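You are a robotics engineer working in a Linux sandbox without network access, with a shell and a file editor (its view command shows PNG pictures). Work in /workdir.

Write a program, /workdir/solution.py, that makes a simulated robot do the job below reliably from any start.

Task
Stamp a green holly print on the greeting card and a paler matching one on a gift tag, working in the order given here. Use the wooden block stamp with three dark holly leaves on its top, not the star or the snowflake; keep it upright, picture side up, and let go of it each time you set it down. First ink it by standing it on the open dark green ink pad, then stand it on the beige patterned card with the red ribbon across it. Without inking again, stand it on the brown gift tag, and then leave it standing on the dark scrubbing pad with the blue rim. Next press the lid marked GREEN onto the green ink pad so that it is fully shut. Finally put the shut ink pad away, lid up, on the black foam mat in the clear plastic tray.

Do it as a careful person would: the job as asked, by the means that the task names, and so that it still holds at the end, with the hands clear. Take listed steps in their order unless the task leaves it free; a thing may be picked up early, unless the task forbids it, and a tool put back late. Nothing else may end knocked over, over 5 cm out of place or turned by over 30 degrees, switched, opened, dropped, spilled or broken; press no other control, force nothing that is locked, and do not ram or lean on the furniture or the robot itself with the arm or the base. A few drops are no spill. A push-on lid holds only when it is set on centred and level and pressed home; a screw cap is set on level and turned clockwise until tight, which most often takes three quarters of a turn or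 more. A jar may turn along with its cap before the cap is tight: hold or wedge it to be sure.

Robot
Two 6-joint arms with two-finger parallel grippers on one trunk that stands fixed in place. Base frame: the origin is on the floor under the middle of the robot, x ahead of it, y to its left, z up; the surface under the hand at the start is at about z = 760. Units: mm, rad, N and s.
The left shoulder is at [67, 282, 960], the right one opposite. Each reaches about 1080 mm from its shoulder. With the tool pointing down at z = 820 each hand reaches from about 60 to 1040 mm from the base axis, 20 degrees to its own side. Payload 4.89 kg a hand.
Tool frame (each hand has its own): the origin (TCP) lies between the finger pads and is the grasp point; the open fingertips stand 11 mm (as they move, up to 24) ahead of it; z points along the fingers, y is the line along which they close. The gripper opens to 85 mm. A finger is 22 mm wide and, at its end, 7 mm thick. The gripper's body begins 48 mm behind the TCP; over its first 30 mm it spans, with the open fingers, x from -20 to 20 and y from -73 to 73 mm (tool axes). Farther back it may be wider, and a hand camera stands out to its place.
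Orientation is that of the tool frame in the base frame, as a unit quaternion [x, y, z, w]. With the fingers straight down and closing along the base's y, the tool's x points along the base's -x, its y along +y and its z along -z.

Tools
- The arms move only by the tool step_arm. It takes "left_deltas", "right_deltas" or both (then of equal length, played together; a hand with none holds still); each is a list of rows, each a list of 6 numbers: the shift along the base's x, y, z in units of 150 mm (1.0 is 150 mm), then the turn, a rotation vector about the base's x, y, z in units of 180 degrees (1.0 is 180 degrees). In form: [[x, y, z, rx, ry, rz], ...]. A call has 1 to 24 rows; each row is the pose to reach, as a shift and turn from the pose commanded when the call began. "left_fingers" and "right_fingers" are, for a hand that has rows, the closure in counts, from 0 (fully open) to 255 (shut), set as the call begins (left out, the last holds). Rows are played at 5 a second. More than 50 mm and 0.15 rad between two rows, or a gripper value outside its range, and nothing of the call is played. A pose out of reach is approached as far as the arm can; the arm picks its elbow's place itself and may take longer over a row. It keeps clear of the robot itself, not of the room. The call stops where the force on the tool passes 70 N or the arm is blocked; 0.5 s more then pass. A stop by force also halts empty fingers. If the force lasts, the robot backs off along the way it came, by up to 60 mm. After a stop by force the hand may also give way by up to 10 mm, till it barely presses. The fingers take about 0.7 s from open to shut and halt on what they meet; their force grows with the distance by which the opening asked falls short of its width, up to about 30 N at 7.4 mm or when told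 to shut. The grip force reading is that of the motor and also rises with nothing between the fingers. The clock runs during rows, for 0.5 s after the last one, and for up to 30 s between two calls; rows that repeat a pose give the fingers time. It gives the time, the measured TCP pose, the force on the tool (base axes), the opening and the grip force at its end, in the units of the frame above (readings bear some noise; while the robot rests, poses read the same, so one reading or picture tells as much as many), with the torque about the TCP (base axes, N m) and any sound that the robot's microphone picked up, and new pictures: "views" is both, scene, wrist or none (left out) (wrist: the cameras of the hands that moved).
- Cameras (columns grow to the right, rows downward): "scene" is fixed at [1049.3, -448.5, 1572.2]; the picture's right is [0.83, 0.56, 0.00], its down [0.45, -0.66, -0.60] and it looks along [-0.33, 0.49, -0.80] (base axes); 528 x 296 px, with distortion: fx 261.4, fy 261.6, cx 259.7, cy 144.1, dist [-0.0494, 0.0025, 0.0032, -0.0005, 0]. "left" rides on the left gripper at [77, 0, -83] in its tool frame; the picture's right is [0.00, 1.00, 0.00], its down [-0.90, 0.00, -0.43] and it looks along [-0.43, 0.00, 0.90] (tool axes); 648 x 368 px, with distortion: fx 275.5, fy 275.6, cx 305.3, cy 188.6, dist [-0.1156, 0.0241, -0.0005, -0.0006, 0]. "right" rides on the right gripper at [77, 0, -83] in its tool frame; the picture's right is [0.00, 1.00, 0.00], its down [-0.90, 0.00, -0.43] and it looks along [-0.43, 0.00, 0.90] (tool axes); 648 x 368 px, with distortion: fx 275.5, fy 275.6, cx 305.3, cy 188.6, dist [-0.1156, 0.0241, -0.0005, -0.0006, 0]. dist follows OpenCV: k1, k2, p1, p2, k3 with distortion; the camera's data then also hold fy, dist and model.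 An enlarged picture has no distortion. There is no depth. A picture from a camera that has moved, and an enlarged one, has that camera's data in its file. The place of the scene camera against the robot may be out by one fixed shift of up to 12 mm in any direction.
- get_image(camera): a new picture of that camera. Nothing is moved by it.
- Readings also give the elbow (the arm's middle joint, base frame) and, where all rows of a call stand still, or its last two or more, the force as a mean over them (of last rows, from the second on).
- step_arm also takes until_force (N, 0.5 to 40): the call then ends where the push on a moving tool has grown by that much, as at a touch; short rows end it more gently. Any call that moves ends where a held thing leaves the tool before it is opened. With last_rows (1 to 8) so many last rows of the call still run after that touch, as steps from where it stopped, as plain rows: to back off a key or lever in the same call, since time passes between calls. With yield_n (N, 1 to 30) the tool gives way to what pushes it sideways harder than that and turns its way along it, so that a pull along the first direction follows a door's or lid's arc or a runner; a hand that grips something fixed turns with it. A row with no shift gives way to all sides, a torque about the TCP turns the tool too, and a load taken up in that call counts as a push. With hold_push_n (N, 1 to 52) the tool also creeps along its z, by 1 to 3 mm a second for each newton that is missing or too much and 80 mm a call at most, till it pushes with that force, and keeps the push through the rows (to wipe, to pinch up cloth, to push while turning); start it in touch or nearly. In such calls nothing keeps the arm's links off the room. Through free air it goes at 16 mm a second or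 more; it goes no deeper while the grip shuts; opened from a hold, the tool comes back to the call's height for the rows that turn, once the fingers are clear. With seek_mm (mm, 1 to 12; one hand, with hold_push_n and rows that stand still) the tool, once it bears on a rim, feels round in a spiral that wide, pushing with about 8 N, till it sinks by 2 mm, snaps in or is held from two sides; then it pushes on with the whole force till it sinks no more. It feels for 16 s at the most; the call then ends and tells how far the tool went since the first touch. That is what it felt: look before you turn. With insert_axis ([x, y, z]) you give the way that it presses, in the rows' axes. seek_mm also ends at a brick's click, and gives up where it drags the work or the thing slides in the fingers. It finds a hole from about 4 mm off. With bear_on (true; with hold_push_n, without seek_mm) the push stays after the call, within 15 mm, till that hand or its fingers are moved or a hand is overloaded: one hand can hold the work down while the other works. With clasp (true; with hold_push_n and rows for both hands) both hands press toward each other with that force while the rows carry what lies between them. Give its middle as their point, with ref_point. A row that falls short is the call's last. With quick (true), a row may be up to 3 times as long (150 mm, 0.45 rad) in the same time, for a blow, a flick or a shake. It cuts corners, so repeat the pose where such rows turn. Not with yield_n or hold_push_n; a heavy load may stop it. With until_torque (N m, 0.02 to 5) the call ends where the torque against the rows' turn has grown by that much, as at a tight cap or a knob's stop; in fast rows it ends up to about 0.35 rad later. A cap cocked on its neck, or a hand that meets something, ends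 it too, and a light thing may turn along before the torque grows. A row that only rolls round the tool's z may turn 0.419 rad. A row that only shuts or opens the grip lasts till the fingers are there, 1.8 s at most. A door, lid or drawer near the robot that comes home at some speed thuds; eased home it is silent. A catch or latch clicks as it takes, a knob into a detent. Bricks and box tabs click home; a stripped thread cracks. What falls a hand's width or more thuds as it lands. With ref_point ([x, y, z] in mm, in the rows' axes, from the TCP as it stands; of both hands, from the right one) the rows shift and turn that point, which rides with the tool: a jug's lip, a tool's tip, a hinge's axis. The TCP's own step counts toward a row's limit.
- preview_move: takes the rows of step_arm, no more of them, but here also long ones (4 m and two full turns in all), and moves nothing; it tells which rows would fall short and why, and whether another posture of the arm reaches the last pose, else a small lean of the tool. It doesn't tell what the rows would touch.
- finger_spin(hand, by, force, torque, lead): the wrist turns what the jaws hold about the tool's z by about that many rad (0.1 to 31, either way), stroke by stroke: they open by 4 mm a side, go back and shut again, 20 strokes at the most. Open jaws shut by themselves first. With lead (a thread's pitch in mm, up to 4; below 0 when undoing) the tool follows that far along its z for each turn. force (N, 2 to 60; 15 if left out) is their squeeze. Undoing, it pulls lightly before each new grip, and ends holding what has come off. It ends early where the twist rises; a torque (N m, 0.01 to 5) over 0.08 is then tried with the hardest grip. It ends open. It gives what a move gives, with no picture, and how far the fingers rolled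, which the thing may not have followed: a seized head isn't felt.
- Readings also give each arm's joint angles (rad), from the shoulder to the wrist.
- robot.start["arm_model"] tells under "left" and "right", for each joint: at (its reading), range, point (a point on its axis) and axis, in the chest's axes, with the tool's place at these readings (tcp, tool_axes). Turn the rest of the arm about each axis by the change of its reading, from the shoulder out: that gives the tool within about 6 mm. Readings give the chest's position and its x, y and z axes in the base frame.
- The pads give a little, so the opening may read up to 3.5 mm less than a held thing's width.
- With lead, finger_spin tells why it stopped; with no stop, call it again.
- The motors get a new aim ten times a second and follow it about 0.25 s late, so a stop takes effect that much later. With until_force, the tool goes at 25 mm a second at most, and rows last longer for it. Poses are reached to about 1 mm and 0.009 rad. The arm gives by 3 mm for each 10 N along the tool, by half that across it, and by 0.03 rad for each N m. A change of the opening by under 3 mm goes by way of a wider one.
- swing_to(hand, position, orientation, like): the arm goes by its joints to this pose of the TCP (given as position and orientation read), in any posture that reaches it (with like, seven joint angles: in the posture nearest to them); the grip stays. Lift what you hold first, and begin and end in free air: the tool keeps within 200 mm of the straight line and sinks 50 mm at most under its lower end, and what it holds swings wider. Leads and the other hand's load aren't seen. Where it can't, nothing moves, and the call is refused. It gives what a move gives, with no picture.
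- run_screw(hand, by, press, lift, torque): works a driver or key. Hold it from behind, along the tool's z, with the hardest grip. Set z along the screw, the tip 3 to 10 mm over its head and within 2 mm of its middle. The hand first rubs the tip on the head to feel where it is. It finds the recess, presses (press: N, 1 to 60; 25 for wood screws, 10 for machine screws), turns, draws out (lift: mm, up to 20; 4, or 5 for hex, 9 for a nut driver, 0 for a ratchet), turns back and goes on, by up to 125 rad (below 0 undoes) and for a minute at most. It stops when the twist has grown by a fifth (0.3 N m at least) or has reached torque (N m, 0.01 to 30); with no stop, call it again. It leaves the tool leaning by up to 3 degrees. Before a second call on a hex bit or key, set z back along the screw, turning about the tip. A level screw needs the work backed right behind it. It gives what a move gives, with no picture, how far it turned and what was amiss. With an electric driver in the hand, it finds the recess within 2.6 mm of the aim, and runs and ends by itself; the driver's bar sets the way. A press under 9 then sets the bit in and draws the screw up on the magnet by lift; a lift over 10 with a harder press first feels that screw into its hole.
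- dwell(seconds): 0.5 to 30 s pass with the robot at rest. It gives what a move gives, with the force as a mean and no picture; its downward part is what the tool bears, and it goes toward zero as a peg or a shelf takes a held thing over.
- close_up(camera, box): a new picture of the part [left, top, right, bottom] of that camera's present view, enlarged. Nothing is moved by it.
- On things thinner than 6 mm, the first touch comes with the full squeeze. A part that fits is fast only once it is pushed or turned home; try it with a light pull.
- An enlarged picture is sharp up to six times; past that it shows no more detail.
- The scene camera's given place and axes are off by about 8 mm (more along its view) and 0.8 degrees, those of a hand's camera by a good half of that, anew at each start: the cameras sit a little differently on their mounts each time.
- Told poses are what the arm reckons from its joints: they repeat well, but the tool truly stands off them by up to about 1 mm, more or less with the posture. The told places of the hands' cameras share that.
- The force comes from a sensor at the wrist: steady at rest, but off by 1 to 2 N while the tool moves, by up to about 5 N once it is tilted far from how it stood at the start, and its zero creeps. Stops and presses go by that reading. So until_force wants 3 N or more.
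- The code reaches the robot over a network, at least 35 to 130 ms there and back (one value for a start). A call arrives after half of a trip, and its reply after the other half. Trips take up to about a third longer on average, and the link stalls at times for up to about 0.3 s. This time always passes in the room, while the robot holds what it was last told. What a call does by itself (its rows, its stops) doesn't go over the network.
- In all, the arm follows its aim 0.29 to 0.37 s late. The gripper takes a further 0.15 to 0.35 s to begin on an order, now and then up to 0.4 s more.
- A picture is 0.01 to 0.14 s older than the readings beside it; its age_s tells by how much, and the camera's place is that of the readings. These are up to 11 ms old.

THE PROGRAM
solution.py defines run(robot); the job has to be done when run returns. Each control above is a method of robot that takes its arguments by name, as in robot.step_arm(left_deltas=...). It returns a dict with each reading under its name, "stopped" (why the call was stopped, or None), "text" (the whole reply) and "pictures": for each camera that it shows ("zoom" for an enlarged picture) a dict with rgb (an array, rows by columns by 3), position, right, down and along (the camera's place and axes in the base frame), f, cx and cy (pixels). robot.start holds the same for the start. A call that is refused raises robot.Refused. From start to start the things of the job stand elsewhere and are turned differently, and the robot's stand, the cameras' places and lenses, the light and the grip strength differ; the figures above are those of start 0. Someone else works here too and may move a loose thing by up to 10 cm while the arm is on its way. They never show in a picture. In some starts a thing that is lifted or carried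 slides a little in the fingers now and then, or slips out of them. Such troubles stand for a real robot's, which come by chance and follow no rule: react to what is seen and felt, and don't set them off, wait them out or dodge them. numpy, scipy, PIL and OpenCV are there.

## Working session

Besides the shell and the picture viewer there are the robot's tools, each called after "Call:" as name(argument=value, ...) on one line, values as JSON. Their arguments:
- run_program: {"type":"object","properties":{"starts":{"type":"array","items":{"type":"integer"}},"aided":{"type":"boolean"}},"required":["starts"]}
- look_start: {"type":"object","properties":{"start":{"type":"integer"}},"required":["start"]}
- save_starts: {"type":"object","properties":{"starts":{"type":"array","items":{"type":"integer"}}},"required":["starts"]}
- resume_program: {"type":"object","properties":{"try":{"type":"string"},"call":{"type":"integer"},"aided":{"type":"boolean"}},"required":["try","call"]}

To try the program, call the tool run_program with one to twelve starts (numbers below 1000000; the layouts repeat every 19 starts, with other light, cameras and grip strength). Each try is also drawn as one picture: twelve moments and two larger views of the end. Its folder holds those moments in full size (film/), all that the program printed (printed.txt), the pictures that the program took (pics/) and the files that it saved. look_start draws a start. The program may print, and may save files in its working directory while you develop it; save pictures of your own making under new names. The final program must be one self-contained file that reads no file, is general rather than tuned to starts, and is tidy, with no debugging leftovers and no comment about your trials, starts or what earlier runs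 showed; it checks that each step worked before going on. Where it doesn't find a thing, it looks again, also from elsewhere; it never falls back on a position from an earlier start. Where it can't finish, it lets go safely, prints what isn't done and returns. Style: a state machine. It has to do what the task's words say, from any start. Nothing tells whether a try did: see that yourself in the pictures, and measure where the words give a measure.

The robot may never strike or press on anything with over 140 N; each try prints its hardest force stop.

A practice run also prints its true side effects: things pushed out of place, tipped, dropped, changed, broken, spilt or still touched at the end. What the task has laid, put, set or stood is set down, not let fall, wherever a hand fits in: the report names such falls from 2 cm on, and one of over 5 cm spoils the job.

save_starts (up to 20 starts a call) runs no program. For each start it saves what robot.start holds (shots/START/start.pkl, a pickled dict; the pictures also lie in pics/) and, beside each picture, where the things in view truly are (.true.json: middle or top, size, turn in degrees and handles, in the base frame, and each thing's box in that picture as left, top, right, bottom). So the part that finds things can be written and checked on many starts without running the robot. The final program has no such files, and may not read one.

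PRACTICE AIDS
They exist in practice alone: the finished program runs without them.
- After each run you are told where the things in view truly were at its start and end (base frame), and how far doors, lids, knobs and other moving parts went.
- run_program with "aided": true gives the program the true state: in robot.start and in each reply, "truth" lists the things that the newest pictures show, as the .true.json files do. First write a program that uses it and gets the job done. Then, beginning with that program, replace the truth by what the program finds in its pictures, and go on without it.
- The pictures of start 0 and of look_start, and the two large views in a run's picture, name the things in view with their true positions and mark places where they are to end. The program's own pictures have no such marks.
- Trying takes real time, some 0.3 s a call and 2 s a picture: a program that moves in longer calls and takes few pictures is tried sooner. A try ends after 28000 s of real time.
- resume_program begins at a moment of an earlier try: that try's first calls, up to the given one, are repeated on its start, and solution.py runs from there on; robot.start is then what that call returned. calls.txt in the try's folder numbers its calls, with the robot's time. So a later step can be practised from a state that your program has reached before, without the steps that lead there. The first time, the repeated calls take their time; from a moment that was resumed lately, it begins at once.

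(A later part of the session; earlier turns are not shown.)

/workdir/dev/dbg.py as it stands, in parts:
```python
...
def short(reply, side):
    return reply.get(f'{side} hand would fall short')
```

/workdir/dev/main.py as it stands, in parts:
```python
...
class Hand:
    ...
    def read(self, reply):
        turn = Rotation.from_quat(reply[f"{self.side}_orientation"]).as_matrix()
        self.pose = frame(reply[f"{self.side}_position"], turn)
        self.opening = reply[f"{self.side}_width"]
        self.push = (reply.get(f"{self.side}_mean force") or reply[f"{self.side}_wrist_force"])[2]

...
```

```bash
cd /workdir; sed -n 1,520p dev/main.py
```

```text
"""Stamps a holly print on a card and a gift tag, then shuts the ink pad and puts it away.

The job is a list of chores, each of which takes one thing to one place.  A state machine runs
every chore through pick, carry, set down and check, and recovers when one of these fails.
Things are found with the hand cameras, by their colours first and then by their edges.
Lengths are in mm, angles in degrees and poses are 4 x 4 matrices in the base frame.
"""
import itertools
from collections import namedtuple

import cv2
import numpy as np
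from scipy.ndimage import gaussian_filter1d
from scipy.optimize import least_squares
from scipy.spatial.transform import Rotation

TABLE = 760.0
CARRY_FOOT = TABLE + 38      # a carried thing's underside passes just over the things on the table
TRAVEL_Z = TABLE + 115       # an empty hand's TCP passes over everything in the working area
SHOULDERS = {"left": np.array([67.0, 400.0]), "right": np.array([67.0, -400.0])}
TRIES_PER_CHORE = 6


# ---------------------------------------------------------------- geometry

def frame(position, rotation):
    pose = np.eye(4)
    pose[:3, :3], pose[:3, 3] = rotation, position
    return pose


def twist(change):
    """The pose for a shift and a rotation vector."""
    return frame(change[:3], Rotation.from_rotvec(change[3:], degrees=True).as_matrix())


def difference(start, goal):
    """The shift and the rotation vector, in base axes, that lead from one pose to another."""
    turn = Rotation.from_matrix(goal[:3, :3] @ start[:3, :3].T).as_rotvec(degrees=True)
    return np.r_[goal[:3, 3] - start[:3, 3], turn]


def changed(pose, change):
    """A pose after a shift and a turn about its own origin, both in base axes."""
    return frame(pose[:3, 3] + change[:3], twist(change)[:3, :3] @ pose[:3, :3])


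def raised(pose, by):
    return level(0, 0, by, 0) @ pose


def level(x, y, z, yaw):
    """The pose of something that stands level."""
    return twist((x, y, z, 0, 0, yaw))


def tool_pose(x, y, z, yaw, lean=0):
    """Fingers down and the camera behind them; a lean points the fingers ahead."""
    return level(x, y, z, yaw) @ twist((0, 0, 0, 0, 180 - lean, 0))


def yaw_of(pose):
    """The turn about the vertical, read from the y axis so that it also suits a leaning tool."""
    return np.degrees(np.arctan2(-pose[0, 1], pose[1, 1]))


def tilt_of(pose):
    return np.degrees(np.arccos(min(abs(pose[2, 2]), 1)))


def wrap(degrees, period=360):
    return (degrees + period / 2) % period - period / 2


def apply(pose, points):
    return np.asarray(points, float) @ pose[:3, :3].T + pose[:3, 3]


def inverse(pose):
    return np.linalg.inv(pose)


def box(xs, ys, zs=(0,)):
    """All points with these coordinates."""
    return np.array(list(itertools.product(xs, ys, zs)), float)


def block(half_x, half_y, zs=(0,)):
    return box((-half_x, half_x), (-half_y, half_y), zs)


def patch(x_from, x_to, y_from, y_to):
    """Points spread over a rectangle."""
    return box(*(np.linspace(a, b, int((b - a) / 4) + 2) for a, b in ((x_from, x_to), (y_from, y_to))))


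def ring(half_x, half_y):
    """Points along the edge of a rectangle."""
    points = patch(-half_x, half_x, -half_y, half_y)
    return points[(abs(points[:, :2]) >= (half_x, half_y)).any(axis=1)]


def grid(half_x, half_y, step):
    """Points of the plane z = 0, with x along the columns and y along the rows."""
    xs, ys = (np.arange(-round(half / step), round(half / step) + 1) * step for half in (half_x, half_y))
    return np.dstack([*np.meshgrid(xs, ys), np.zeros((len(ys), len(xs)))])


def seen_from(eye, points):
    """Where points appear on the plane z = 0 to an eye."""
    return (eye + (points - eye) * (eye[2] / (eye[2] - points[:, 2:])))[:, :2]


def within(pose, half, points):
    """Whether points lie over the rectangle of this half size about a level pose."""
    return (abs(apply(inverse(pose), points)[..., :2]) <= half).all(axis=-1)


def fingertip(opening):
    """How far the fingertips stand ahead of the TCP."""
    return np.interp(opening, [20, 40, 56.5, 68.5, 76.4, 85.3], [23.6, 22.1, 19.4, 16.6, 14.0, 10.6])


def finger_solids(opening):
    """Convex solids in the tool frame that enclose the fingers."""
    gap, tip = opening / 2, fingertip(opening)
    pad = np.vstack([box((-13, 13), (gap - 1, gap + 10), (tip + 2,)),
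                     box((-13, 13), (gap - 1, gap + 18), (tip - 8, tip - 42))])
    link = np.vstack([box((-17, 17), (gap - 1, gap + 22), (tip - 38,)),
                      box((-20, 20), (gap - 12, 76), (-44, -58))])
    return [solid * (1, side, 1) for solid in (pad, link) for side in (1, -1)]


# ---------------------------------------------------------------- what the things look like

# Colours are log brightness, log red/green and log blue/green, each less that of the table.
Colour = namedtuple("Colour", "middle tolerance")
TABLETOP = Colour((-0.05, 0.0, 0.0), (0.6, 0.075, 0.16))
CREAM = Colour((0.5, 0.02, 0.0), (0.48, 0.12, 0.18))
LEAF = Colour((-0.7, 0.02, 0.12), (0.9, 0.2, 0.35))
FELT = Colour((-0.55, -0.26, 0.07), (0.65, 0.11, 0.2))
BAND = Colour((-0.2, -0.29, 0.1), (0.9, 0.15, 0.3))
WHITE = Colour((0.65, -0.1, 0.26), (0.6, 0.12, 0.16))
BLACK = Colour((-0.55, -0.12, 0.26), (0.85, 0.2, 0.35))
RIBBON = Colour((0.03, 0.53, 0.03), (0.7, 0.3, 0.25))
BEIGE = Colour((0.4, -0.06, -0.03), (0.6, 0.11, 0.2))
KRAFT = Colour((0.17, 0.15, -0.1), (0.55, 0.08, 0.16))
FOAM = Colour((-0.6, -0.07, 0.25), (0.55, 0.15, 0.25))
BLUE = Colour((-0.1, -0.35, 0.42), (0.8, 0.22, 0.25))

# A model's origin is the middle of the thing's top.  An area is a colour, +1 where it must show or
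# -1 where it must not, and points.  An edge is a convex part and the colour step met on leaving it.
Model = namedtuple("Model", "name half height period step areas edges")


def stamp_model():
    def on_leaves(points):
        return [apply(level(0, 0, 0, angle), points) for angle in (-90, 27.5, 152)]

    face = grid(16, 16, 2).reshape(-1, 3)
    ribs = np.vstack(on_leaves(box(np.arange(1, 15), (0,))))
    bare = face[np.linalg.norm(face[:, None] - ribs, axis=2).min(axis=1) > 5.5]
    blade = np.vstack([box((4.2, 16.4), (-0.5, 0.5)), box((6.3, 13.3), (-2.5, 2.5)), box((9.7,), (-3.2, 3.2))])
    return Model("holly stamp", (20, 20), 24, 360, 1.25,
                 [(LEAF, 1, np.vstack(on_leaves(box(np.arange(6, 13), (-1.4, 1.4))))), (CREAM, 1, bare)],
                 [(block(20, 20), (-2, 0, 0))] + [(leaf, (1, 0, 0)) for leaf in on_leaves(blade)])


def lid_model(name, height):
    dot = np.array([(6.2 * np.cos(a) - 31.3, 6.2 * np.sin(a), 0) for a in np.radians(np.arange(0, 360, 30))])
    white = np.vstack([patch(-17, 39, -25, -3), patch(-17, 39, 14, 25)])
    band = np.vstack([patch(-39, -24, 10, 25), patch(-39, -24, -25, -10)])
    return Model(name, (48, 34), height, 360, 2.0,
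                 [(WHITE, 1, white), (BAND, 1, band), (BLACK, 1, ring(45.3, 31.2))],
                 [(box((-20.4, 42.2), (-28.2, 28.2)), (-1, 0, 0)), (dot, (-1, 0, 0)),
                  (block(47.8, 33.8, (0, 1 - height)), (1.5, 0, 0))])


STAMP = stamp_model()
LID = lid_model("green lid", 12)
SHUT_PAD = lid_model("shut ink pad", 19.3)
PAD = Model("ink pad", (48, 34), 15.5, 180, 2.0,
            [(FELT, 1, patch(-36, 36, -22, 22)), (FELT, -1, ring(45, 31))],
            [(block(39.7, 25.7, (0, -2.5)), (0, 5, 0)),
             (np.vstack([block(47.5, 33.4, (-9, -14.5)), block(39, 25)]), (1.5, 0, 0))])
CARD = Model("card", (59, 60), 1, 360, 2.5,
             [(RIBBON, 1, patch(-55, 55, -3, 8)),
              (BEIGE, 1, np.vstack([patch(-54, 54, -55, -11), patch(-54, 54, 16, 55)]))],
             [(block(58.4, 60), (0, 0, 4)), (box((-58.4, 58.4), (-6.5, 11.5)), (0, -2, 1))])
TAG = Model("gift tag", (25, 45), 0.4, 360, 2.0,
            [(KRAFT, 1, patch(-21, 21, -41, 33)), (KRAFT, -1, ring(30, 50))],
            [(np.vstack([box((-25.1, 25.1), (-45.1, 33.5)), box((-13.5, 13.5), (45.1,))]), (0, -8, 0))])
SCRUBBER = Model("scrubbing pad", (68, 44), 15, 180, 2.0,
                 [(FOAM, 1, patch(-56, 56, -32, 32)), (BLUE, 1, ring(63.5, 39.5))],
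                 [(block(60.8, 36.8), (0.5, -3, 0)), (block(67.3, 43.3, (-4, -14)), (0, 2, -1))])
MAT = Model("foam mat", (64, 48), 16, 180, 2.5,
            [(FOAM, 1, patch(-60, 60, -44, 44)), (FOAM, -1, ring(77, 61)), (BLUE, -1, ring(64, 42))],
            [(block(64, 48, (0, -11)), (1.5, 1, -1))])


def evidence(colours, colour):
    """From +1 for that very colour to -1 for a clearly different one."""
    distance = (((colours - np.float32(colour.middle)) / np.float32(colour.tolerance)) ** 2).sum(axis=-1)
    return 2 / (1 + distance ** 2) - 1


def solid(model, pose, margin=0):
    return apply(pose, block(*np.add(model.half, margin), (margin, -model.height - margin)))


# ---------------------------------------------------------------- pictures

Sighting = namedtuple("Sighting", "pose quality shown view")
LEVEL_MOTIONS = np.diag([10, 10, 3, 0, 0, 10])[[0, 1, 2, 5]]


class View:
    """A picture of a hand camera, with the geometry that maps it to the base frame."""

    def __init__(self, picture, mount, table_colour):
        logs = np.log(picture["rgb"].astype(np.float32) + 8)
        tint = cv2.GaussianBlur(logs[..., ::2] - logs[..., 1:2], (0, 0), 0.8)
        self.colours = np.dstack([logs.mean(axis=2), tint]) - np.float32(table_colour)
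        axes = np.column_stack([picture["right"], picture["down"], picture["along"]])
        self.told = frame(picture["position"], Rotation.from_matrix(axes).as_matrix())
        self.camera = self.told @ twist(mount)
        self.focal = np.array([picture["f"], picture.get("fy", picture["f"])])
        self.middle = np.array([picture["cx"], picture["cy"]]) - 0.5
        self.distortion = picture.get("dist", np.zeros(5))
        self.clear = np.ones(logs.shape[:2], np.uint8)

    def hide(self, solids):
        """Marks what lies behind these convex solids as not in view."""
        for corners in solids:
            cv2.fillConvexPoly(self.clear, cv2.convexHull(self.project(corners).astype(np.int32)), 0)
        return self

    def project(self, points):
        """Pixels of points in the base frame."""
        local = (points - self.camera[:3, 3]) @ self.camera[:3, :3]
        depth = np.maximum(local[..., 2], 1.0)
        x, y = local[..., 0] / depth, local[..., 1] / depth
        k1, k2, p1, p2 = self.distortion[:4]
        r2 = x * x + y * y
        gain = 1 + k1 * r2 + k2 * r2 * r2
        bent = np.stack([x * gain + 2 * p1 * x * y + p2 * (r2 + 2 * x * x),
                         y * gain + 2 * p2 * x * y + p1 * (r2 + 2 * y * y)], axis=-1)
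        return np.clip(bent * self.focal + self.middle, -9000, 9000)

    def sample(self, points):
        """Colours at a two-dimensional array of points, and which of them are in clear view."""
        pixels = self.project(points).astype(np.float32)
        colours = cv2.remap(self.colours, pixels, None, cv2.INTER_LINEAR, borderMode=cv2.BORDER_REPLICATE)
        return colours, cv2.remap(self.clear, pixels, None, cv2.INTER_NEAREST) > 0

    def at_height(self, pose, height):
        """A pose slid along the line of sight to this height."""
        eye = self.camera[:3, 3]
        return frame(eye + (pose[:3, 3] - eye) * (eye[2] - height) / (eye[2] - pose[2, 3]), pose[:3, :3])

    def agreement(self, model, poses):
        """For each pose and each area of the model: the mean evidence, and the share in view."""
        results = []
        for colour, sign, points in model.areas:
            colours, seen = self.sample(points @ poses[:, :3, :3].transpose(0, 2, 1) + poses[:, None, :3, 3])
            results.append([(sign * evidence(colours, colour) * seen).mean(axis=1), seen.mean(axis=1)])
        return np.transpose(results, (1, 2, 0))

    def candidates(self, model, centre, radius):
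        """The level poses about a centre at which the colours suit the model best."""
        points = grid(*[radius + max(model.half) * 1.5] * 2, model.step) + centre
        colours, seen = self.sample(points)
        seen &= np.linalg.norm(points - self.camera[:3, 3], axis=2) < 2.6 * (self.camera[2, 3] - centre[2])
        maps = [sign * evidence(colours, colour) * seen for colour, sign, _ in model.areas]
        allowed = np.linalg.norm(points - centre, axis=2) <= radius
        peaks = []
        for yaw in range(0, model.period, 9):
            total = 0
            for image, (_, _, spots) in zip(maps, model.areas):
                cells = np.round(apply(level(0, 0, 0, yaw), spots)[:, :2] / model.step).astype(int)
                size = abs(cells).max()
                kernel = np.zeros((2 * size + 1, 2 * size + 1), np.float32)
                np.add.at(kernel, (cells[:, 1] + size, cells[:, 0] + size), 1 / len(cells))
                total = total + cv2.filter2D(image, -1, kernel, borderType=cv2.BORDER_CONSTANT)
            total = np.where(allowed, total / len(maps), -1)
            best = np.unravel_index(total.argmax(), total.shape)
            peaks.append((total[best], points[best], yaw))
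        chosen = []
        for score, point, yaw in sorted(peaks, key=lambda peak: -peak[0]):
            if score > 0.12 and all(np.linalg.norm(point - other) > 15 or abs(wrap(yaw - turned, model.period)) > 20
                                    for other, turned in chosen):
                chosen.append((point, yaw))
        return [level(*point, yaw) for point, yaw in chosen[:6]]

    def edges(self, model, pose, reach):
        """Seeks the fitting colour step across each of the model's edges, in the plane of its top."""
        eye = apply(inverse(pose), self.camera[:3, 3])
        anchors, normals, steps = [], [], []
        for corners, step in model.edges:
            outline = seen_from(eye, corners)
            hull = cv2.convexHull(outline.astype(np.float32), returnPoints=False)[:, 0]
            for first, second in zip(hull, np.roll(hull, -1)):
                along = outline[second] - outline[first]
                length = np.linalg.norm(along)
                count = min(round(length * 14 / max(model.half)), 40)
                for share in (np.arange(count) + 1) / (count + 1):
                    anchors.append(corners[first] + share * (corners[second] - corners[first]))
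                    normals.append((along[1] / length, -along[0] / length))
                    steps.append(step)
        anchors, normals = np.array(anchors), np.array(normals)
        blur = max(0.25, 0.8 * np.linalg.norm(eye) / self.focal[0])
        offsets = np.arange(-reach - 2 * blur, reach + 2 * blur, blur / 2)
        spots = seen_from(eye, anchors)[:, None] + normals[:, None] * offsets[:, None]
        profile, seen = 0, True
        for aside in (-0.8, 0, 0.8):
            line = spots + aside * normals[:, None, ::-1] * (1, -1)
            colours, clear = self.sample(apply(pose, np.pad(line, ((0, 0), (0, 0), (0, 1)))))
            profile, seen = profile + np.einsum("nkc,nc->nk", colours, steps) / 3, seen & clear.all(axis=1)
        slope = np.maximum(gaussian_filter1d(profile, 2, axis=1, order=1, mode="nearest"), 0)
        peak = (slope * np.exp(-(offsets / (1.5 * reach)) ** 2)).argmax(axis=1)
        near = slope * (abs(np.arange(len(offsets)) - peak[:, None]) <= 4)
        found = (near ** 2 @ offsets) / ((near ** 2).sum(axis=1) + 1e-12)
        targets = seen_from(eye, anchors) + normals * found[:, None]
        return eye, anchors[seen], normals[seen], targets[seen], near.sum(axis=1)[seen], blur

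    def fit(self, model, pose, motions=LEVEL_MOTIONS):
        """Draws a pose onto the edges in the picture, by the motions (in its own axes) that it may make."""
        for reach in np.array((2.2, 1.6, 1.0, 0.7)) * model.step:
            eye, anchors, normals, targets, strength, blur = self.edges(model, pose, reach)
            if len(anchors) < 20:
                return Sighting(pose, 0, 0, self)
            gaps = np.array([((seen_from(eye, apply(twist(0.01 * motion), anchors)) - targets) * normals).sum(axis=1)
                             for motion in (np.zeros(6), *motions)])
            slopes, amounts, left = 100 * (gaps[1:] - gaps[0]), 0, gaps[0]
            for scale in reach / np.arange(1, 5):
                weighted = slopes * np.clip(strength / 0.5, 0, 1) ** 2 / (1 + (left / scale) ** 2)
                amounts = -np.linalg.solve(weighted @ slopes.T + np.eye(len(motions)), weighted @ gaps[0])
                left = gaps[0] + amounts @ slopes
            pose = pose @ twist(amounts @ motions)
        support = np.mean((strength > 0.2) & (abs(left) < 0.5 * model.step + 0.3 * blur))
        match, shown = self.agreement(model, pose[None])[:, 0]
        return Sighting(pose, (np.min((match + 0.02) / (shown + 0.04)) + support) / 2, shown.min(), self)

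    def detect(self, model, centre, radius, guesses=(), shown=0.6):
        """The best sighting of a thing about a centre, or None."""
        sightings = [self.fit(model, pose) for pose in [*guesses, *self.candidates(model, centre, radius)]]
        return best_of(seen for seen in sightings if seen.quality > 0.52 and seen.shown >= shown)

    def clutter(self, points, free=(TABLETOP,)):
        """From 0 where the surface has one of the free colours to 1 where it has not; 0.3 out of view."""
        colours, seen = self.sample(points)
        colours = cv2.blur(colours, (3, 3))
        return np.where(seen, np.max([evidence(colours, colour) for colour in free], axis=0) < 0, 0.3)


def best_of(sightings):
    return max(sightings, key=lambda seen: seen.quality + 0.2 * seen.shown, default=None)


def calibrate(groups):
    """The camera's offset on its mount, and the things' poses, with which all sightings agree best."""
    bundles = []
    for model, sightings in groups:
        best = best_of(sightings)
        guess = best.view.at_height(best.pose, TABLE + model.height)
        bundle = []
        for seen in sightings:
            turned = yaw_of(seen.pose) - yaw_of(guess)
            apart = np.linalg.norm(seen.view.at_height(seen.pose, guess[2, 3])[:3, 3] - guess[:3, 3])
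            if apart < 30 and abs(wrap(turned, 180)) < 6:
                pose = inverse(seen.view.camera) @ seen.pose @ level(0, 0, 0, wrap(turned, 180) - turned)
                noise = 0.3 + 0.6 * np.linalg.norm(pose[:3, 3]) / seen.view.focal[0]
                bundle.append((seen.view.told, apply(pose, block(*model.half)), noise))
        bundles.append((block(*model.half)[:, :2], guess, bundle))

    def poses(values):
        return [guess @ level(x, y, 0, yaw) for (_, guess, _), (x, y, yaw) in zip(bundles, values[6:].reshape(-1, 3))]

    def misfit(values):
        gaps = [values[:6] / (4, 4, 7, 0.4, 0.4, 0.4)]
        for (corners, _, bundle), pose in zip(bundles, poses(values)):
            for told, rays, noise in bundle:
                camera = inverse(pose) @ told @ twist(values[:6])
                gaps.append((seen_from(camera[:3, 3], apply(camera, rays)) - corners).ravel() / noise)
        return np.concatenate(gaps)

    values = least_squares(misfit, np.zeros(6 + 3 * len(bundles)), loss="soft_l1").x
    values = least_squares(misfit, values, loss="cauchy", f_scale=2).x
    return values[:6], poses(values)


# ---------------------------------------------------------------- the hands

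class Setback(Exception):
    """A step has not worked, and may be tried again."""


class Hand:
    """One arm with its gripper and camera, and what it holds."""

    def __init__(self, robot, side):
        self.robot, self.side = robot, side
        self.read(robot.start)
        self.aim = self.pose
        self.mount, self.table_colour = np.zeros(6), np.zeros(3)
        self.load = None        # the model of the held thing
        self.hold = None        # its pose in the tool frame
        self.bias = None        # from its fitted pose in the hand to its true one

    def read(self, reply):
        turn = Rotation.from_quat(reply[f"{self.side}_orientation"]).as_matrix()
        self.pose = frame(reply[f"{self.side}_position"], turn)
        self.opening = reply[f"{self.side}_width"]
        self.push = (reply.get(f"{self.side}_mean force") or reply[f"{self.side}_wrist_force"])[2]

    def rows(self, poses):
        return {f"{self.side}_deltas": [(difference(self.aim, pose) / np.repeat((150, 180), 3)).tolist()
                                        for pose in poses]}

    def move(self, *goals, step=45, rest=0, **options):
        """Goes through the goals in straight lines.  Gives the last reply; a stop ends the move."""
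        path = [self.aim]
        for goal in goals:
            start = path[-1]
            change = difference(start, goal)
            count = int(max(np.linalg.norm(change[:3]) / step, np.linalg.norm(change[3:]) / 8)) + 1
            path += [changed(start, change * (k + 1) / count) for k in range(count)]
        path = path[1:] + path[-1:] * rest
        for first in range(0, len(path), 24):
            part = path[first:first + 24]
            reply = self.robot.step_arm(**self.rows(part), **options)
            self.read(reply)
            if reply["stopped"] or "out of reach" in reply["text"]:
                on_line = "on the row" in str(reply["stopped"])
                self.aim = raised(part[-1], self.pose[2, 3] - part[-1][2, 3]) if on_line else self.pose
                break
            self.aim = part[-1]
        if self.load and self.opening < 2 * self.load.half[1] - 8:
            name, self.load = self.load.name, None
            raise Setback(f"the {name} slipped out of the fingers")
        return reply

    def go(self, *goals, **options):
        """A move through free air, which has to arrive."""
        self.move(*goals, **options)
        if np.linalg.norm(self.pose[:3, 3] - goals[-1][:3, 3]) > 6:
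            raise Setback(f"the {self.side} hand did not get where it was sent")

    def travel(self, goal):
        """Goes to a pose over the top of things, or at the present height with a load."""
        goals = [goal]
        if not self.load and np.linalg.norm(goal[:2, 3] - self.aim[:2, 3]) > 25:
            goals = [self.lifted(self.aim), self.lifted(goal), goal]
        self.go(*goals, step=25 if self.load else 45, rest=2)

    def lifted(self, pose):
        """A pose at the travelling height or above, drawn in as far as the arm's reach needs."""
        if pose[2, 3] >= TRAVEL_Z:
            return pose
        return self.drawn_in(raised(pose, TRAVEL_Z - pose[2, 3]))

    def drawn_in(self, pose):
        for _ in range(16):
            if self.reaches(pose):
                break
            pose = self.outward(pose, -20)
        return pose

    def outward(self, pose, by):
        """A pose shifted away from the shoulder."""
        angle = np.radians(self.bearing(pose))
        return level(by * np.cos(angle), by * np.sin(angle), 0, 0) @ pose

    def bearing(self, pose):
        x, y = pose[:2, 3] - SHOULDERS[self.side]
        return np.degrees(np.arctan2(y, x))

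    def reaches(self, pose, margin=5):
        reply = self.robot.preview_move(**self.rows([self.outward(pose, margin)]))
        DBG('preview', {k: v for k, v in reply.items() if k not in ('text', 'pictures')}, lvl=3)
        return not short(reply, self.side)

    def trim(self, goal):
        """Takes out what the arm stands off a pose."""
        for _ in range(3):
            error = difference(self.pose, goal)
            if abs(error[:3]).max() < 0.3 and abs(error[3:]).max() < 0.25:
                break
            self.move(changed(self.aim, error), step=5, rest=1)

    def grip(self, opening):
        fingers = {f"{self.side}_fingers": round((85 - opening) * 3)}
        self.read(self.robot.step_arm(**self.rows([self.aim]), **fingers))

    def lower(self, by, force=3.5):
        """Goes down until something pushes back; tells whether it did."""
        return bool(self.move(raised(self.aim, -by), step=2, until_force=force)["stopped"])

    def press(self, force, unloaded):
        """Pushes down with a force over the unloaded reading, and eases off.  Gives all that was told."""
        start, told = self.aim, ""
        for _ in range(10):
            missing = force - (self.push - unloaded)
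            if missing < 0.06 * force or self.aim[2, 3] < start[2, 3] - 3 - force / 1.3:
                break
            told += self.move(raised(self.aim, -min(missing / 2.6, 4)), rest=2)["text"]
            DBG('  press', self.push - unloaded, self.pose[2, 3], lvl=2)
        self.lowest = self.pose
        self.move(raised(start, self.pose[2, 3] - start[2, 3]), step=3)
        return told

    def look(self, about=None, hide=True):
        """A new picture; enlarged about some points, given with the view in which they were seen."""
        if about is None:
            picture = self.robot.get_image(camera=self.side)["pictures"][self.side]
        else:
            view, points = about
            size = np.array(view.clear.shape[::-1])
            pixels = view.project(points)
            span = np.clip(max(np.ptp(pixels, axis=0) / size), 0.2, 1) * size
```

```bash
cd /workdir; sed -n 520,1035p dev/main.py
```

```text
            span = np.clip(max(np.ptp(pixels, axis=0) / size), 0.2, 1) * size
            corner = np.clip((pixels.min(axis=0) + pixels.max(axis=0) - span) / 2, 0, size - span)
            window = [int(value) for value in (*corner, *(corner + span))]
            picture = self.robot.close_up(camera=self.side, box=window)["pictures"]["zoom"]
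        view = View(picture, self.mount, self.table_colour)
        if hide:
            view.hide(apply(self.pose, part) for part in finger_solids(self.opening))
            view.hide([solid(self.load, self.pose @ self.hold, 2)] if self.load else [])
        return view

    def measure_load(self):
        """The fitted pose of the held thing, which can slide and turn only between the finger pads."""
        expected = self.pose @ self.hold
        wide = self.look(hide=False)
        slides = box(np.arange(-24, 25, 2), np.arange(-6, 25, 2), np.arange(-45, 46, 5))
        centre = level(0, 0, 12, 0)
        poses = np.array([self.pose @ centre @ twist((x, 0, z, 0, pitch, 0)) @ inverse(centre) @ self.hold
                          for x, z, pitch in slides])
        scores = wide.agreement(self.load, poses)[0].mean(axis=1)
        x_axis, y_axis, z_axis = self.hold[:3, :3]
        motions = 10 * np.array([[*x_axis, 0, 0, 0], [*z_axis, 0, 0, 0], [0, 0, 0, *y_axis]])
        seen = best_of(wide.fit(self.load, pose, motions) for pose in (expected, *poses[np.argsort(-scores)[:40:8]]))
        close = self.look((wide, solid(self.load, seen.pose, 4)), hide=False)
        return close.fit(self.load, seen.pose, motions)

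    def take_hold(self, model, pose):
        """Shuts the fingers on a thing that stands at a pose, and learns how it sits in them."""
        self.grip(0)
        if abs(self.opening - 2 * model.half[1] + 1) > 3.5:
            raise Setback(f"the fingers did not close on the {model.name}")
        wide = self.look(hide=False)
        close = self.look((wide, solid(model, pose, 4)), hide=False)
        seen = best_of([close.fit(model, wide.fit(model, guess).pose) for guess in (pose, self.centred(pose))])
        if seen.quality < 0.52:
            raise Setback(f"the {model.name} does not sit in the fingers as it should")
        pose = close.at_height(seen.pose, pose[2, 3])
        self.load, self.hold = model, inverse(self.pose) @ pose
        self.bias = inverse(self.measure_load().pose) @ pose
        DBG('  hold', model.name, self.hold[:3, 3], 'q', seen.quality, 'dz', seen.pose[2, 3] - pose[2, 3], 'bias', difference(np.eye(4), self.bias))

    def centred(self, pose):
        """A level pose squared up to the fingers and drawn to the middle between them."""
        aside = apply(inverse(self.pose), pose[:3, 3])[1]
        return changed(pose, np.r_[-aside * self.pose[:3, 1], 0, 0, wrap(yaw_of(self.pose) - yaw_of(pose), 90)])

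    def follow_slide(self):
        """Updates how the held thing sits in the fingers; tells whether it has slid."""
        seen = self.measure_load()
        hold = inverse(self.pose) @ seen.pose @ self.bias
        slide = difference(self.hold, hold)
        DBG('  slide', slide, 'q', seen.quality)
        if seen.quality < 0.45 or (abs(slide[:3]).max() < 0.8 and abs(slide[3:]).max() < 1.2):
            return False
        self.hold = hold
        return True

    def let_go(self, opening):
        self.load = None
        self.grip(opening)


# ---------------------------------------------------------------- the job

# A chore takes a thing to a spot on a target (None: bare table).  "square" is the angle to whose
# multiples it is turned against the target, "leeway" how far from the target's middle it may end.
Chore = namedtuple("Chore", "text side thing target spot square press leeway")
INK = Chore("ink the stamp", "left", STAMP, PAD, (0, 0), None, 11, (22, 9))
PRINT_CARD = Chore("stamp the card", "left", STAMP, CARD, (3, -26), None, 9, (40, 41))
PRINT_TAG = Chore("stamp the gift tag", "left", STAMP, TAG, (0, 0), 90, 13, (9, 26))
SCRUB = Chore("stand the stamp on the scrubbing pad", "left", STAMP, SCRUBBER, (0, 0), 90, 0, (40, 18))
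FETCH_PAD = Chore("bring the ink pad within reach of both hands", "left", PAD, None, (0, 0), None, 0, (25, 25))
SHUT = Chore("press the lid onto the ink pad", "left", LID, PAD, (0, 0), 180, 19, (3, 3))
PUT_AWAY = Chore("put the ink pad on the foam mat", "right", SHUT_PAD, MAT, (0, 0), 180, 0, (15, 12))

# For each thing that is picked up: how far over its foot the fingertips grip, and the opening to pass it.
GRIPS = {STAMP.name: (6, 53), PAD.name: (2.2, 77), LID.name: (3, 77), SHUT_PAD.name: (5, 77)}
LOOKOUTS = {"left": [(520, 200, 1020, 0, -5), (600, 20, 990, -25, 0), (760, 130, 960, -70, 0),
                     (720, 170, 1020, 0, 5), (760, 200, 960, 65, 0)],
            "right": [(560, -20, 1000, 20, 0), (700, -160, 1000, 0, 5), (720, -200, 960, 60, 0),
                      (720, -160, 960, -50, 0)]}
PARKED = {"left": (480, 400, 1050, 0), "right": (480, -400, 1050, 0)}


def grip_pose(model, lean):
    """The tool's pose, in a thing's frame, for gripping it across its width."""
    sine, cosine = np.sin(np.radians(lean)), np.cos(np.radians(lean))
    height = GRIPS[model.name][0] + fingertip(2 * model.half[1]) * cosine + 11 * sine
    return tool_pose(-12 * sine, 0, height - model.height, 0, lean)


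def detour(start, end, obstacle, berth):
    """The poses by which a straight way from start to end is bent round an obstacle."""
    way = end[:2, 3] - start[:2, 3]
    share = (obstacle - start[:2, 3]) @ way / (way @ way + 1e-9)
    nearest = changed(start, difference(start, end) * share)
    aside = nearest[:2, 3] - obstacle
    gap = np.linalg.norm(aside) + 1e-9
    if not 0 < share < 1 or gap > berth:
        return [end]
    return [level(*aside * (1.15 * berth / gap - 1), 0, 0) @ nearest, end]


class Job:
    """The state machine: each state is a method that returns the next one."""

    def __init__(self, robot):
        self.robot = robot
        self.hands = {side: Hand(robot, side) for side in ("left", "right")}
        self.chores = [INK, PRINT_CARD, PRINT_TAG, SCRUB, FETCH_PAD, SHUT, PUT_AWAY]
        self.known = {}         # where each thing was last seen, by name
        self.models = {}
        self.surveyed = set()
        self.setbacks = 0
        self.goal = None        # where the thing of the present chore is to stand
        self.unchecked = None   # the chore whose print still lies under the stamp
        self.faults = []

    @property
    def chore(self):
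        return self.chores[0]

    @property
    def hand(self):
        return self.hands[self.chore.side]

    def run(self):
        state = self.begin
        while state:
            try:
                DBG(state.__name__, self.chores and self.chore.text, lvl=2)
                state = state()
            except (Setback, self.robot.Refused) as setback:
                print(f"Setback: {setback}")
                self.setbacks += 1
                state = self.recover if self.setbacks < TRIES_PER_CHORE else self.give_up
        for fault in self.faults + [chore.text for chore in self.chores]:
            print(f"Not done: {fault}")

    # ------------------------------------------------------------ finding things

    def remember(self, model, pose):
        self.known[model.name], self.models[model.name] = pose, model

    def others(self, model):
        return [(self.models[name], pose) for name, pose in self.known.items() if name != model.name]

    def look(self, model, about=None):
        """A picture in which the stamp, if it stands on the thing that is sought, is left out."""
        view = self.hand.look(about)
        stamp = self.known.get(STAMP.name)
        if model is not STAMP and stamp is not None and self.hand.load is not STAMP:
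            view.hide([solid(STAMP, stamp, 1)])
        return view

    def spot(self, model, radius=135, shown=0.6):
        """Looks for a thing about its last place from where the hand is, and pins it down in a close-up."""
        last = self.known.get(model.name)
        wide = self.look(model)
        if last is None or radius is None:
            centre = np.r_[self.hand.pose[:2, 3], TABLE + model.height]
            seen = wide.detect(model, centre, 340, shown=shown)
        else:
            seen = wide.detect(model, last[:3, 3], radius, [last], shown)
        if seen is None:
            DBG('  not seen', model.name)
            return None
        close = self.look(model, (wide, solid(model, seen.pose, 12)))
        seen = close.detect(model, seen.pose[:3, 3], 5, [seen.pose], shown * 0.8)
        if seen is None:
            DBG('  not seen close', model.name)
            return None
        tops = [TABLE] + [pose[2, 3] for other, pose in self.others(model)
                          if within(pose, other.half, seen.pose[:3, 3]) and pose[2, 3] < seen.pose[2, 3] - 5]
        foot = seen.pose[2, 3] - model.height
        top = min(tops[::-1], key=lambda height: round(abs(height - foot) / 8))
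        pose = close.at_height(seen.pose, (top if abs(top - foot) < 7 or model.height < 5 else foot) + model.height)
        DBG('  spot', model.name, pose[:3, 3], yaw_of(pose), 'q', seen.quality, 'shown', seen.shown, 'dz', seen.pose[2, 3] - pose[2, 3], TRUTH(model.name, pose), lvl=2 if seen.quality > 0.7 else 1)
        self.remember(model, pose)
        return wide

    def overlook(self, pose, height, turn=0):
        """Puts the camera where it has a good view of a place; a held thing stays upright."""
        hand = self.hand
        lean = tilt_of(hand.aim) if hand.load else 0
        view = tool_pose(*pose[:2, 3], height, hand.bearing(pose) + turn, lean) @ level(-15, 0, 0, 0)
        hand.travel(hand.drawn_in(view))

    def find(self, model):
        """Finds a thing: over its last place, then from higher up, then from all over the table."""
        last = self.known.get(model.name)
        for height, turn in ((TRAVEL_Z + 10, 0), (TRAVEL_Z + 80, 35), (TRAVEL_Z + 80, -35)) if last is not None else ():
            self.overlook(last, height, turn)
            if view := self.spot(model):
                return view if height < TRAVEL_Z + 20 else self.confirm(model, view)
        for x, y, z, yaw, lean in LOOKOUTS[self.hand.side]:
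            self.hand.travel(tool_pose(x, y, z, yaw, tilt_of(self.hand.aim) if self.hand.load else lean))
            if view := self.spot(model, radius=None):
                return self.confirm(model, view)
        raise Setback(f"the {model.name} is not to be seen")

    def confirm(self, model, view):
        self.overlook(self.known[model.name], TRAVEL_Z + 10)
        return self.spot(model) or view

    def clutter(self, view, points, free):
        """How much stands in the way at each point; flat things that are known don't count."""
        clutter = view.clutter(points, free)
        for name in (CARD.name, TAG.name):
            if name in self.known:
                clutter[within(self.known[name], np.add(self.models[name].half, 3), points)] = 0
        return clutter

    def azimuths(self, view, model, pose, square):
        """The turns at which the hand can hold a thing there, the one with the most room first."""
        bearing = self.hand.bearing(pose)
        turns = [bearing] if square is None else yaw_of(pose) + np.arange(0, 360, square)

        def cost(yaw):
            crowding = 0
            if pose[2, 3] - model.height < TABLE + 10:
                points = grid(22, 80, 2)
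                across = abs(points[..., 1]) - model.half[1]
                weights = np.where(across < 24, abs(points[..., 0]) < 14, 0.25) * (across > 2)
                floor = apply(level(*pose[:2, 3], TABLE + 8, yaw), points)
                crowding = (self.clutter(view, floor, (TABLETOP, WHITE)) * weights).sum() / weights.sum()
            DBG('  azimuth', wrap(yaw), crowding, lvl=3)
            return crowding + abs(wrap(yaw - bearing)) / 1500

        return sorted((yaw for yaw in turns if abs(wrap(yaw - bearing)) < 112), key=cost)

    def free_place(self):
        """A bare piece of table that both hands reach, with room for the ink pad and the fingers."""
        hand = self.hand
        points = grid(180, 200, 3) + (540, 60, TABLE)
        maps = []
        for lookout in LOOKOUTS[hand.side][:2]:
            hand.travel(tool_pose(*lookout))
            maps.append(hand.look().clutter(points))
        bare = (np.min(maps, axis=0) == 0) & (np.max(maps, axis=0) < 1)
        for model, pose in self.others(PAD):
            bare &= ~within(pose, model.half, points)
        bare = cv2.morphologyEx(bare.astype(np.uint8), cv2.MORPH_CLOSE, np.ones((2, 2), np.uint8))
        room = 3 * cv2.distanceTransform(np.pad(bare, 1), cv2.DIST_L2, 5)[1:-1, 1:-1]
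        score = np.minimum(room, 80) - 0.03 * np.linalg.norm(points - self.known[PAD.name][:3, 3], axis=2)
        best = np.unravel_index(score.argmax(), score.shape)
        DBG('  free', points[best], room[best])
        if room[best] < 62:
            raise Setback("there is no room on the table for the ink pad")
        return level(*points[best], 0)

    def destination(self):
        """Where the thing is to stand, by the last sighting of its target."""
        target = self.known[self.chore.target.name] if self.chore.target else self.place
        top = TABLE + SHUT_PAD.height if self.chore is SHUT else target[2, 3] + self.chore.thing.height
        return raised(target @ level(*self.chore.spot, 0, 0), top - target[2, 3])

    def arrived(self, pose):
        """Whether a thing at this pose stands on the target of the present chore."""
        target = self.known[self.chore.target.name] if self.chore.target else self.place
        return within(target, self.chore.leeway, pose[:3, 3]) and abs(pose[2, 3] - self.destination()[2, 3]) < 5

    # ------------------------------------------------------------ states

    def begin(self):
        """Starts the next chore, with the other hand out of the way."""
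        if not self.chores:
            return self.finish
        if self.chore.side in self.surveyed:
            return self.pick
        for side, hand in self.hands.items():
            if side != self.chore.side:
                hand.travel(tool_pose(*PARKED[side]))
        return self.survey

    def survey(self):
        """Looks over the table, and learns from that how the camera sits on the hand."""
        hand = self.hand
        anchor = LID if hand.side == "left" else SHUT_PAD
        wanted = [STAMP, PAD, LID, CARD, TAG, SCRUBBER] if hand.side == "left" else [SHUT_PAD, CARD, TAG, MAT]
        hand.mount, hand.table_colour = np.zeros(6), np.zeros(3)
        hand.grip(85)
        views = []
        for lookout in LOOKOUTS[hand.side]:
            hand.travel(tool_pose(*lookout))
            views.append(hand.look())
        samples = [view.sample(grid(250, 300, 8) + (620, 0, TABLE)) for view in views]
        hand.table_colour = np.median(np.vstack([colours[seen] for colours, seen in samples]), axis=0)
        sightings = {model.name: [] for model in wanted}
        for view in views:
            view.colours -= hand.table_colour
            middle = view.camera[:2, 3] + 300 * view.camera[:2, 2]
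            for model in wanted:
                seen = view.detect(model, np.r_[middle, TABLE + model.height], 330, shown=0.85)
                sightings[model.name] += [seen] if seen else []
        if best := best_of(sightings[anchor.name]):
            pose = best.view.at_height(best.pose, TABLE + anchor.height)
            for height, turn in ((TRAVEL_Z, -50), (TRAVEL_Z + 30, 0), (TRAVEL_Z, 50)):
                self.overlook(pose, height, turn)
                wide = hand.look()
                if seen := wide.detect(anchor, pose[:3, 3], 40):
                    seen = hand.look((wide, solid(anchor, seen.pose, 8))).fit(anchor, seen.pose)
                    sightings[anchor.name] += [seen] if seen.quality > 0.52 else []
        groups = [(model, sightings[model.name]) for model in wanted if sightings[model.name]]
        if sum(len(found) for _, found in groups) < 5:
            raise Setback("too little of the job is to be seen")
        hand.mount, poses = calibrate(groups)
        for (model, found), pose in zip(groups, poses):
            self.remember(model, pose)
        DBG('mount', hand.mount, [(m.name[:5], len(f), round(float(best_of(f).quality), 2), TRUTH(m.name, p)) for (m, f), p in zip(groups, poses)])
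        self.surveyed.add(hand.side)
        return self.pick

    def pick(self):
        """Looks at the target and the thing, chooses a grip that reaches both, and takes the thing."""
        chore, hand = self.chore, self.hand
        model, opening = chore.thing, GRIPS[chore.thing.name][1]
        hand.grip(85)
        if chore.target:
            target_view = self.find(chore.target)
        else:
            self.place = self.free_place()
            target_view = hand.look()
        view = self.find(model)
        pose = self.known[model.name]
        view.hide([solid(model, pose, 1)])
        stay = model is STAMP and self.arrived(pose)
        goal = pose if stay else self.destination()
        lean, pick_yaw, place_yaw = self.choose_grip(
            pose, self.azimuths(view, model, pose, 90 if model is STAMP else 180),
            goal, self.azimuths(target_view, model, goal, chore.square))
        DBG(chore.text, 'lean', lean, 'yaws', wrap(pick_yaw), wrap(place_yaw))
        grip = level(0, 0, 0, pick_yaw - yaw_of(pose)) @ grip_pose(model, lean)
        hand.grip(opening)
        hand.travel(raised(pose @ grip, model.height + 8))
        if not self.spot(model):
            raise Setback(f"the {model.name} is no longer where it was")
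        before, pose = pose, self.known[model.name]
        turned = wrap(yaw_of(pose) - yaw_of(before), 90 if model is STAMP else 180)
        if np.linalg.norm(pose[:3, 3] - before[:3, 3]) > 8 or abs(turned) > 8:
            raise Setback(f"the {model.name} has been moved")
        tool = level(*pose[:3, 3], pick_yaw + turned) @ grip_pose(model, lean)
        hand.go(raised(tool, model.height + 2), step=10)
        if hand.move(tool, step=5, until_force=6)["stopped"]:
            raise Setback(f"a finger met something on the way to the {model.name}")
        hand.trim(tool)
        self.unloaded = hand.push
        hand.take_hold(model, pose)
        self.place_yaw = place_yaw
        return self.press if stay else self.carry

    def choose_grip(self, pose, pick_yaws, goal, place_yaws):
        """The least lean, and the best turns, with which the arm reaches both ends of a carry."""
        model = self.chore.thing

        def reaches(end, yaw, lean):
            top = max(end[2, 3] + 22, CARRY_FOOT + model.height)
            return self.hand.reaches(level(*end[:2, 3], top, yaw) @ grip_pose(model, lean), self.margin)

        for self.margin in (12, 2):
            for pick_yaw, place_yaw in itertools.product(pick_yaws, place_yaws):
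                for lean in range(0, 37 if model is STAMP else 25, 6):
                    if reaches(goal, place_yaw, lean) and reaches(pose, pick_yaw, lean):
                        return lean, pick_yaw, place_yaw
        raise Setback(f"the {model.name} or its place is out of reach")

    def carry(self):
        """Lifts the thing and takes it, low and level, to just over its place."""
        chore, hand = self.chore, self.hand
        foot = (hand.aim @ hand.hold)[2, 3] - chore.thing.height
        hand.go(raised(hand.aim, CARRY_FOOT - foot), step=8, rest=1)
        hand.follow_slide()
        if self.unchecked and not self.print_shows():
            return self.carry
        for _ in range(3):
            self.goal = self.placed(self.destination())
            start = hand.aim
            end = self.tool_for(raised(self.goal, CARRY_FOOT + chore.thing.height - self.goal[2, 3]))
            way = [end] if chore.thing is STAMP else detour(start, end, self.known[STAMP.name][:2, 3], 100)
            hand.go(*way, step=20, rest=2)
            hand.follow_slide()
            if not chore.target:
                return self.set_down
            self.see_target()
            if np.linalg.norm(self.destination()[:2, 3] - self.goal[:2, 3]) < 8:
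                self.goal = self.placed(self.destination())
                return self.set_down
        raise Setback(f"the {chore.target.name} does not stay in its place")

    def see_target(self):
        """Sees the target past the held thing, from a little farther on if that hides too much of it."""
        hand, target = self.hand, self.chore.target
        if self.chore is SHUT:
            ahead = level(0, 0, 0, yaw_of(hand.aim))[:3, 0]
            hand.go(changed(hand.aim, np.r_[40 * ahead, 0, 0, 0]), step=15, rest=2)
        if not self.spot(target, shown=0.2):
            self.find(target)

    def placed(self, pose):
        """A destination turned so that the hand comes to it at about the planned turn."""
        hand, square = self.hand, self.chore.square
        yaw = self.place_yaw + (wrap(yaw_of(pose) - self.place_yaw, square) if square else 0)
        in_hand = round((yaw_of(hand.pose @ hand.hold) - yaw_of(hand.pose)) / 90) * 90
        return level(*pose[:3, 3], yaw + in_hand)

    def tool_for(self, pose):
        """The tool's pose that puts the held thing at a pose, as nearly level as the arm and the table allow."""
        hand = self.hand
        tool = pose @ inverse(hand.hold)
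        for _ in range(12):
            if hand.reaches(tool, 1):
                break
            pose = pose @ twist(np.r_[0, 0, 0, -3 * hand.hold[1, :3]])
            tool = pose @ inverse(hand.hold)
        return tool

    def print_shows(self):
        """Checks the print from which the stamp has just been lifted; a blank card is done over."""
        chore, self.unchecked = self.unchecked, None
        hand, pose = self.hand, raised(self.known[STAMP.name], -STAMP.height)
        view = hand.look((hand.look(), apply(pose, block(24, 24))))
        shades = []
        for _, _, points in STAMP.areas:
            colours, seen = view.sample(apply(pose, points)[None])
            shades.append(np.median(colours[seen], axis=0) if seen.sum() > 5 else np.full(3, np.nan))
        contrast = (shades[1] - shades[0]) @ (0.5, 1, 0)
        DBG('  print', chore.text, contrast, shades[1] - shades[0])
        return True

    def set_down(self):
        """Lowers the thing until it touches, and makes sure that it has met the right surface."""
        chore, hand = self.chore, self.hand
        gap = 6.5 if chore is SHUT else 4
        for _ in range(3):
            tool = self.tool_for(raised(self.goal, gap))
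            dip = min(solid(chore.thing, tool @ hand.hold)[:, 2]) - (self.goal[2, 3] - chore.thing.height + gap)
            tool = raised(tool, -dip)
            hand.go(raised(tool, max(hand.aim[2, 3] - tool[2, 3], 0)), step=10)
            if hand.move(tool, step=5, until_force=5, rest=1)["stopped"]:
                raise Setback(f"the {chore.thing.name} met something over its place")
            if not hand.follow_slide():
                break
        hand.trim(tool)
        self.unloaded = hand.push
        touched = hand.lower(gap + 5)
        early = gap - (tool[2, 3] - hand.pose[2, 3])
        DBG('  touch', touched, 'early', early, 'tilt', tilt_of(hand.pose @ hand.hold), 'dip', dip)
        if not touched or early > (2.2 if chore is SHUT else 3.5):
            raise Setback(f"the {chore.thing.name} did not come down on its place")
        if chore.thing is STAMP and chore.press and (tilt_of(hand.pose @ hand.hold) > 1.5 or early > 1.5):
            hand.let_go(GRIPS[STAMP.name][1])
            hand.grip(0)
        return self.press

    def press(self):
        """Presses the thing down as its chore asks, and lets go of it."""
        chore, hand = self.chore, self.hand
        self.remember(chore.thing, raised(hand.pose @ hand.hold, 0))
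        pose = hand.pose @ hand.hold
        self.remember(chore.thing, level(*pose[:2, 3], self.destination()[2, 3], yaw_of(pose)))
        told = hand.press(chore.press, self.unloaded) if chore.press else ""
        if chore is SHUT:
            proud = (hand.lowest @ hand.hold)[2, 3] - self.goal[2, 3]
            DBG('  snap', 'snap' in told, proud)
            if "snap" not in told and "click" not in told and proud > 0.4:
                raise Setback("the lid has not snapped on")
            self.remember(SHUT_PAD, self.known.pop(LID.name))
            del self.known[PAD.name]
        hand.let_go(73 if chore is PUT_AWAY else GRIPS[chore.thing.name][1])
        hand.go(raised(hand.aim, chore.thing.height + 8), step=10, rest=1)
        return self.check

    def check(self):
        """Looks whether the thing stands where it should."""
        chore = self.chore
        model = SHUT_PAD if chore is SHUT else chore.thing
        if not self.spot(model):
            self.find(model)
        if chore is not SHUT and not self.arrived(self.known[model.name]):
            raise Setback(f"the {model.name} does not stand on its place")
        self.unchecked = chore if chore in (PRINT_CARD, PRINT_TAG) else None
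        self.chores.pop(0)
        self.setbacks = 0
        return self.begin

    def recover(self):
        """Goes on with what is still held, or else backs off and starts the chore again."""
        hand = self.hand
        if hand.load:
            return self.carry
        hand.grip(min(max(hand.opening + 10, GRIPS[self.chore.thing.name][1]), 85))
        hand.move(raised(hand.aim, 25), step=10)
        if self.chore is PRINT_CARD:
            self.find(STAMP)
            if not self.arrived(self.known[STAMP.name]) and self.known[STAMP.name][2, 3] < TABLE + 30:
                self.chores.insert(0, INK)
        return self.begin

    def give_up(self):
        """Sets down what is held where it is."""
        hand = self.hand
        if hand.load:
            hand.load = None
            hand.lower(hand.pose[2, 3] - TABLE)
        hand.grip(min(hand.opening + 12, 85))
        return self.finish

    def finish(self):
        for hand in self.hands.values():
            if hand.aim[2, 3] < TRAVEL_Z + 60:
                hand.move(raised(hand.aim, 30), step=10)
                hand.move(hand.drawn_in(raised(hand.aim, TRAVEL_Z + 80 - hand.aim[2, 3])))
        return None


def run(robot):
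    Job(robot).run()
```

```bash
cd /workdir; python3 - <<'E'
s=open('dev/dbg.py').read()
s=s.replace("    return reply.get(f'{side} hand would fall short')","    return 'row' in str(reply.get(f'{side} hand would fall short'))")
open('dev/dbg.py','w').write(s)
E
cat > dev/build.sh <<'E'
#!/bin/sh
cd /workdir; cat dev/main.py dev/dbg.py > solution.py; python3 -m py_compile solution.py && echo built
E
chmod +x dev/build.sh; dev/build.sh
```

```text
built
```

Call:
run_program(starts=[2], aided=true)

```text
start 2: the program ran to its end; ended at 301 s after 327 calls; force stops 0; side effects: none; picture: runs/012_start2/film.png
truly, at the start (base frame, mm): holly stamp middle [742.0, 306.0, 772.0], turned 120.0 degrees; green ink pad middle [897.0, 201.0, 768.0], turned 89.0 degrees; acetate card front middle [845.0, -32.0, 761.0], turned -137.0 degrees; kraft gift tag middle [516.0, 201.0, 760.0], turned -82.0 degrees; stamp scrubbing pad middle [594.0, 92.0, 767.0], turned 8.0 degrees; black foam stamping mat middle [805.0, -235.0, 770.0], turned -103.0 degrees; felt ink blender middle [532.0, 400.0, 793.0], turned -90.0 degrees; snowflake stamp middle [400.0, 400.0, 772.0], turned -90.0 degrees; star stamp middle [400.0, 300.0, 772.0], turned -90.0 degrees; eraser middle [530.0, 490.0, 766.0], turned -70.0 degrees; cream gift tag middle [535.0, -90.0, 760.0], turned 7.0 degrees; stamping platform lid middle [680.0, 440.0, 780.0], turned to -0.2 degrees (shut 0.0, open 115.0); greeting cling stamp middle [675.0, 440.0, 775.0], turned -90.0 degrees; pearl sticker sheet middle [699.0, -108.0, 760.0], turned -100.0 degrees; square stamp block middle [640.0, 215.0, 766.0], turned -99.0 degrees; stamping platform middle [680.0, 440.0, 772.0], turned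 -90.0 degrees
truly, at the end (base frame, mm): holly stamp middle [897.0, 201.0, 788.0], turned 166.0 degrees; green ink pad middle [897.0, 201.0, 768.0], turned 89.0 degrees; acetate card front middle [845.0, -32.0, 761.0], turned -137.0 degrees; kraft gift tag middle [516.0, 201.0, 760.0], turned -82.0 degrees; stamp scrubbing pad middle [594.0, 92.0, 767.0], turned 8.0 degrees; black foam stamping mat middle [805.0, -235.0, 770.0], turned -103.0 degrees; green ink pad lid middle [750.0, 210.0, 766.0], turned -90.0 degrees; gold ink pad lid middle [910.0, 365.0, 773.0], turned -93.0 degrees; gold ink pad middle [910.0, 365.0, 768.0], turned -93.0 degrees; scrap card sheet middle [846.0, 4.0, 760.0], turned -92.0 degrees; stamp cleaner pump middle [660.0, -575.0, 897.0], slid to -0.0 (shut 0.0, open 6.0); white card blank middle [553.0, -335.0, 760.0], turned 1.0 degrees; square stamp block middle [640.0, 215.0, 766.0], turned -99.0 degrees; red ink pad lid middle [915.0, 470.0, 773.0], turned -88.0 degrees; white foam tape roll middle [350.0, -500.0, 766.0], turned -90.0 degrees; heat tool switch middle [535.0, -619.0, 811.0], slid to 0.0 (shut 0.0, open 8.0)
truly, parts that move: stamping platform lid turns from 0 (shut) to 115 (open) degrees: -0.2 at the start, -0.2 to -0.2 on the way, -0.2 at the end; stamp cleaner pump slides from 0 (shut) to 6 (open) mm: -0 at the start, -0 to -0 on the way, -0 at the end; heat tool switch slides from 0 (shut) to 8 (open) mm: 0 at the start, 0 to 0 on the way, 0 at the end
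Setback: the holly stamp does not sit in the fingers as it should
Setback: the holly stamp does not sit in the fingers as it should
Setback: the holly stamp does not sit in the fingers as it should
Setback: the holly stamp does not sit in the fingers as it should
Setback: the holly stamp does not sit in the fingers as it should
Setback: the holly stamp is no longer where it was
Setback: the holly stamp is no longer where it was
Setback: the holly stamp is no longer where it was
Setback: the holly stamp is no longer where it was
Setback: the holly stamp is no longer where it was
Setback: the holly stamp is no longer where it was
Not done: stamp the card
Not done: stamp the gift tag
Not done: stand the stamp on the scrubbing pad
Not done: bring the ink pad within reach of both hands
Not done: press the lid onto the ink pad
Not done: put the ink pad on the foam mat
```

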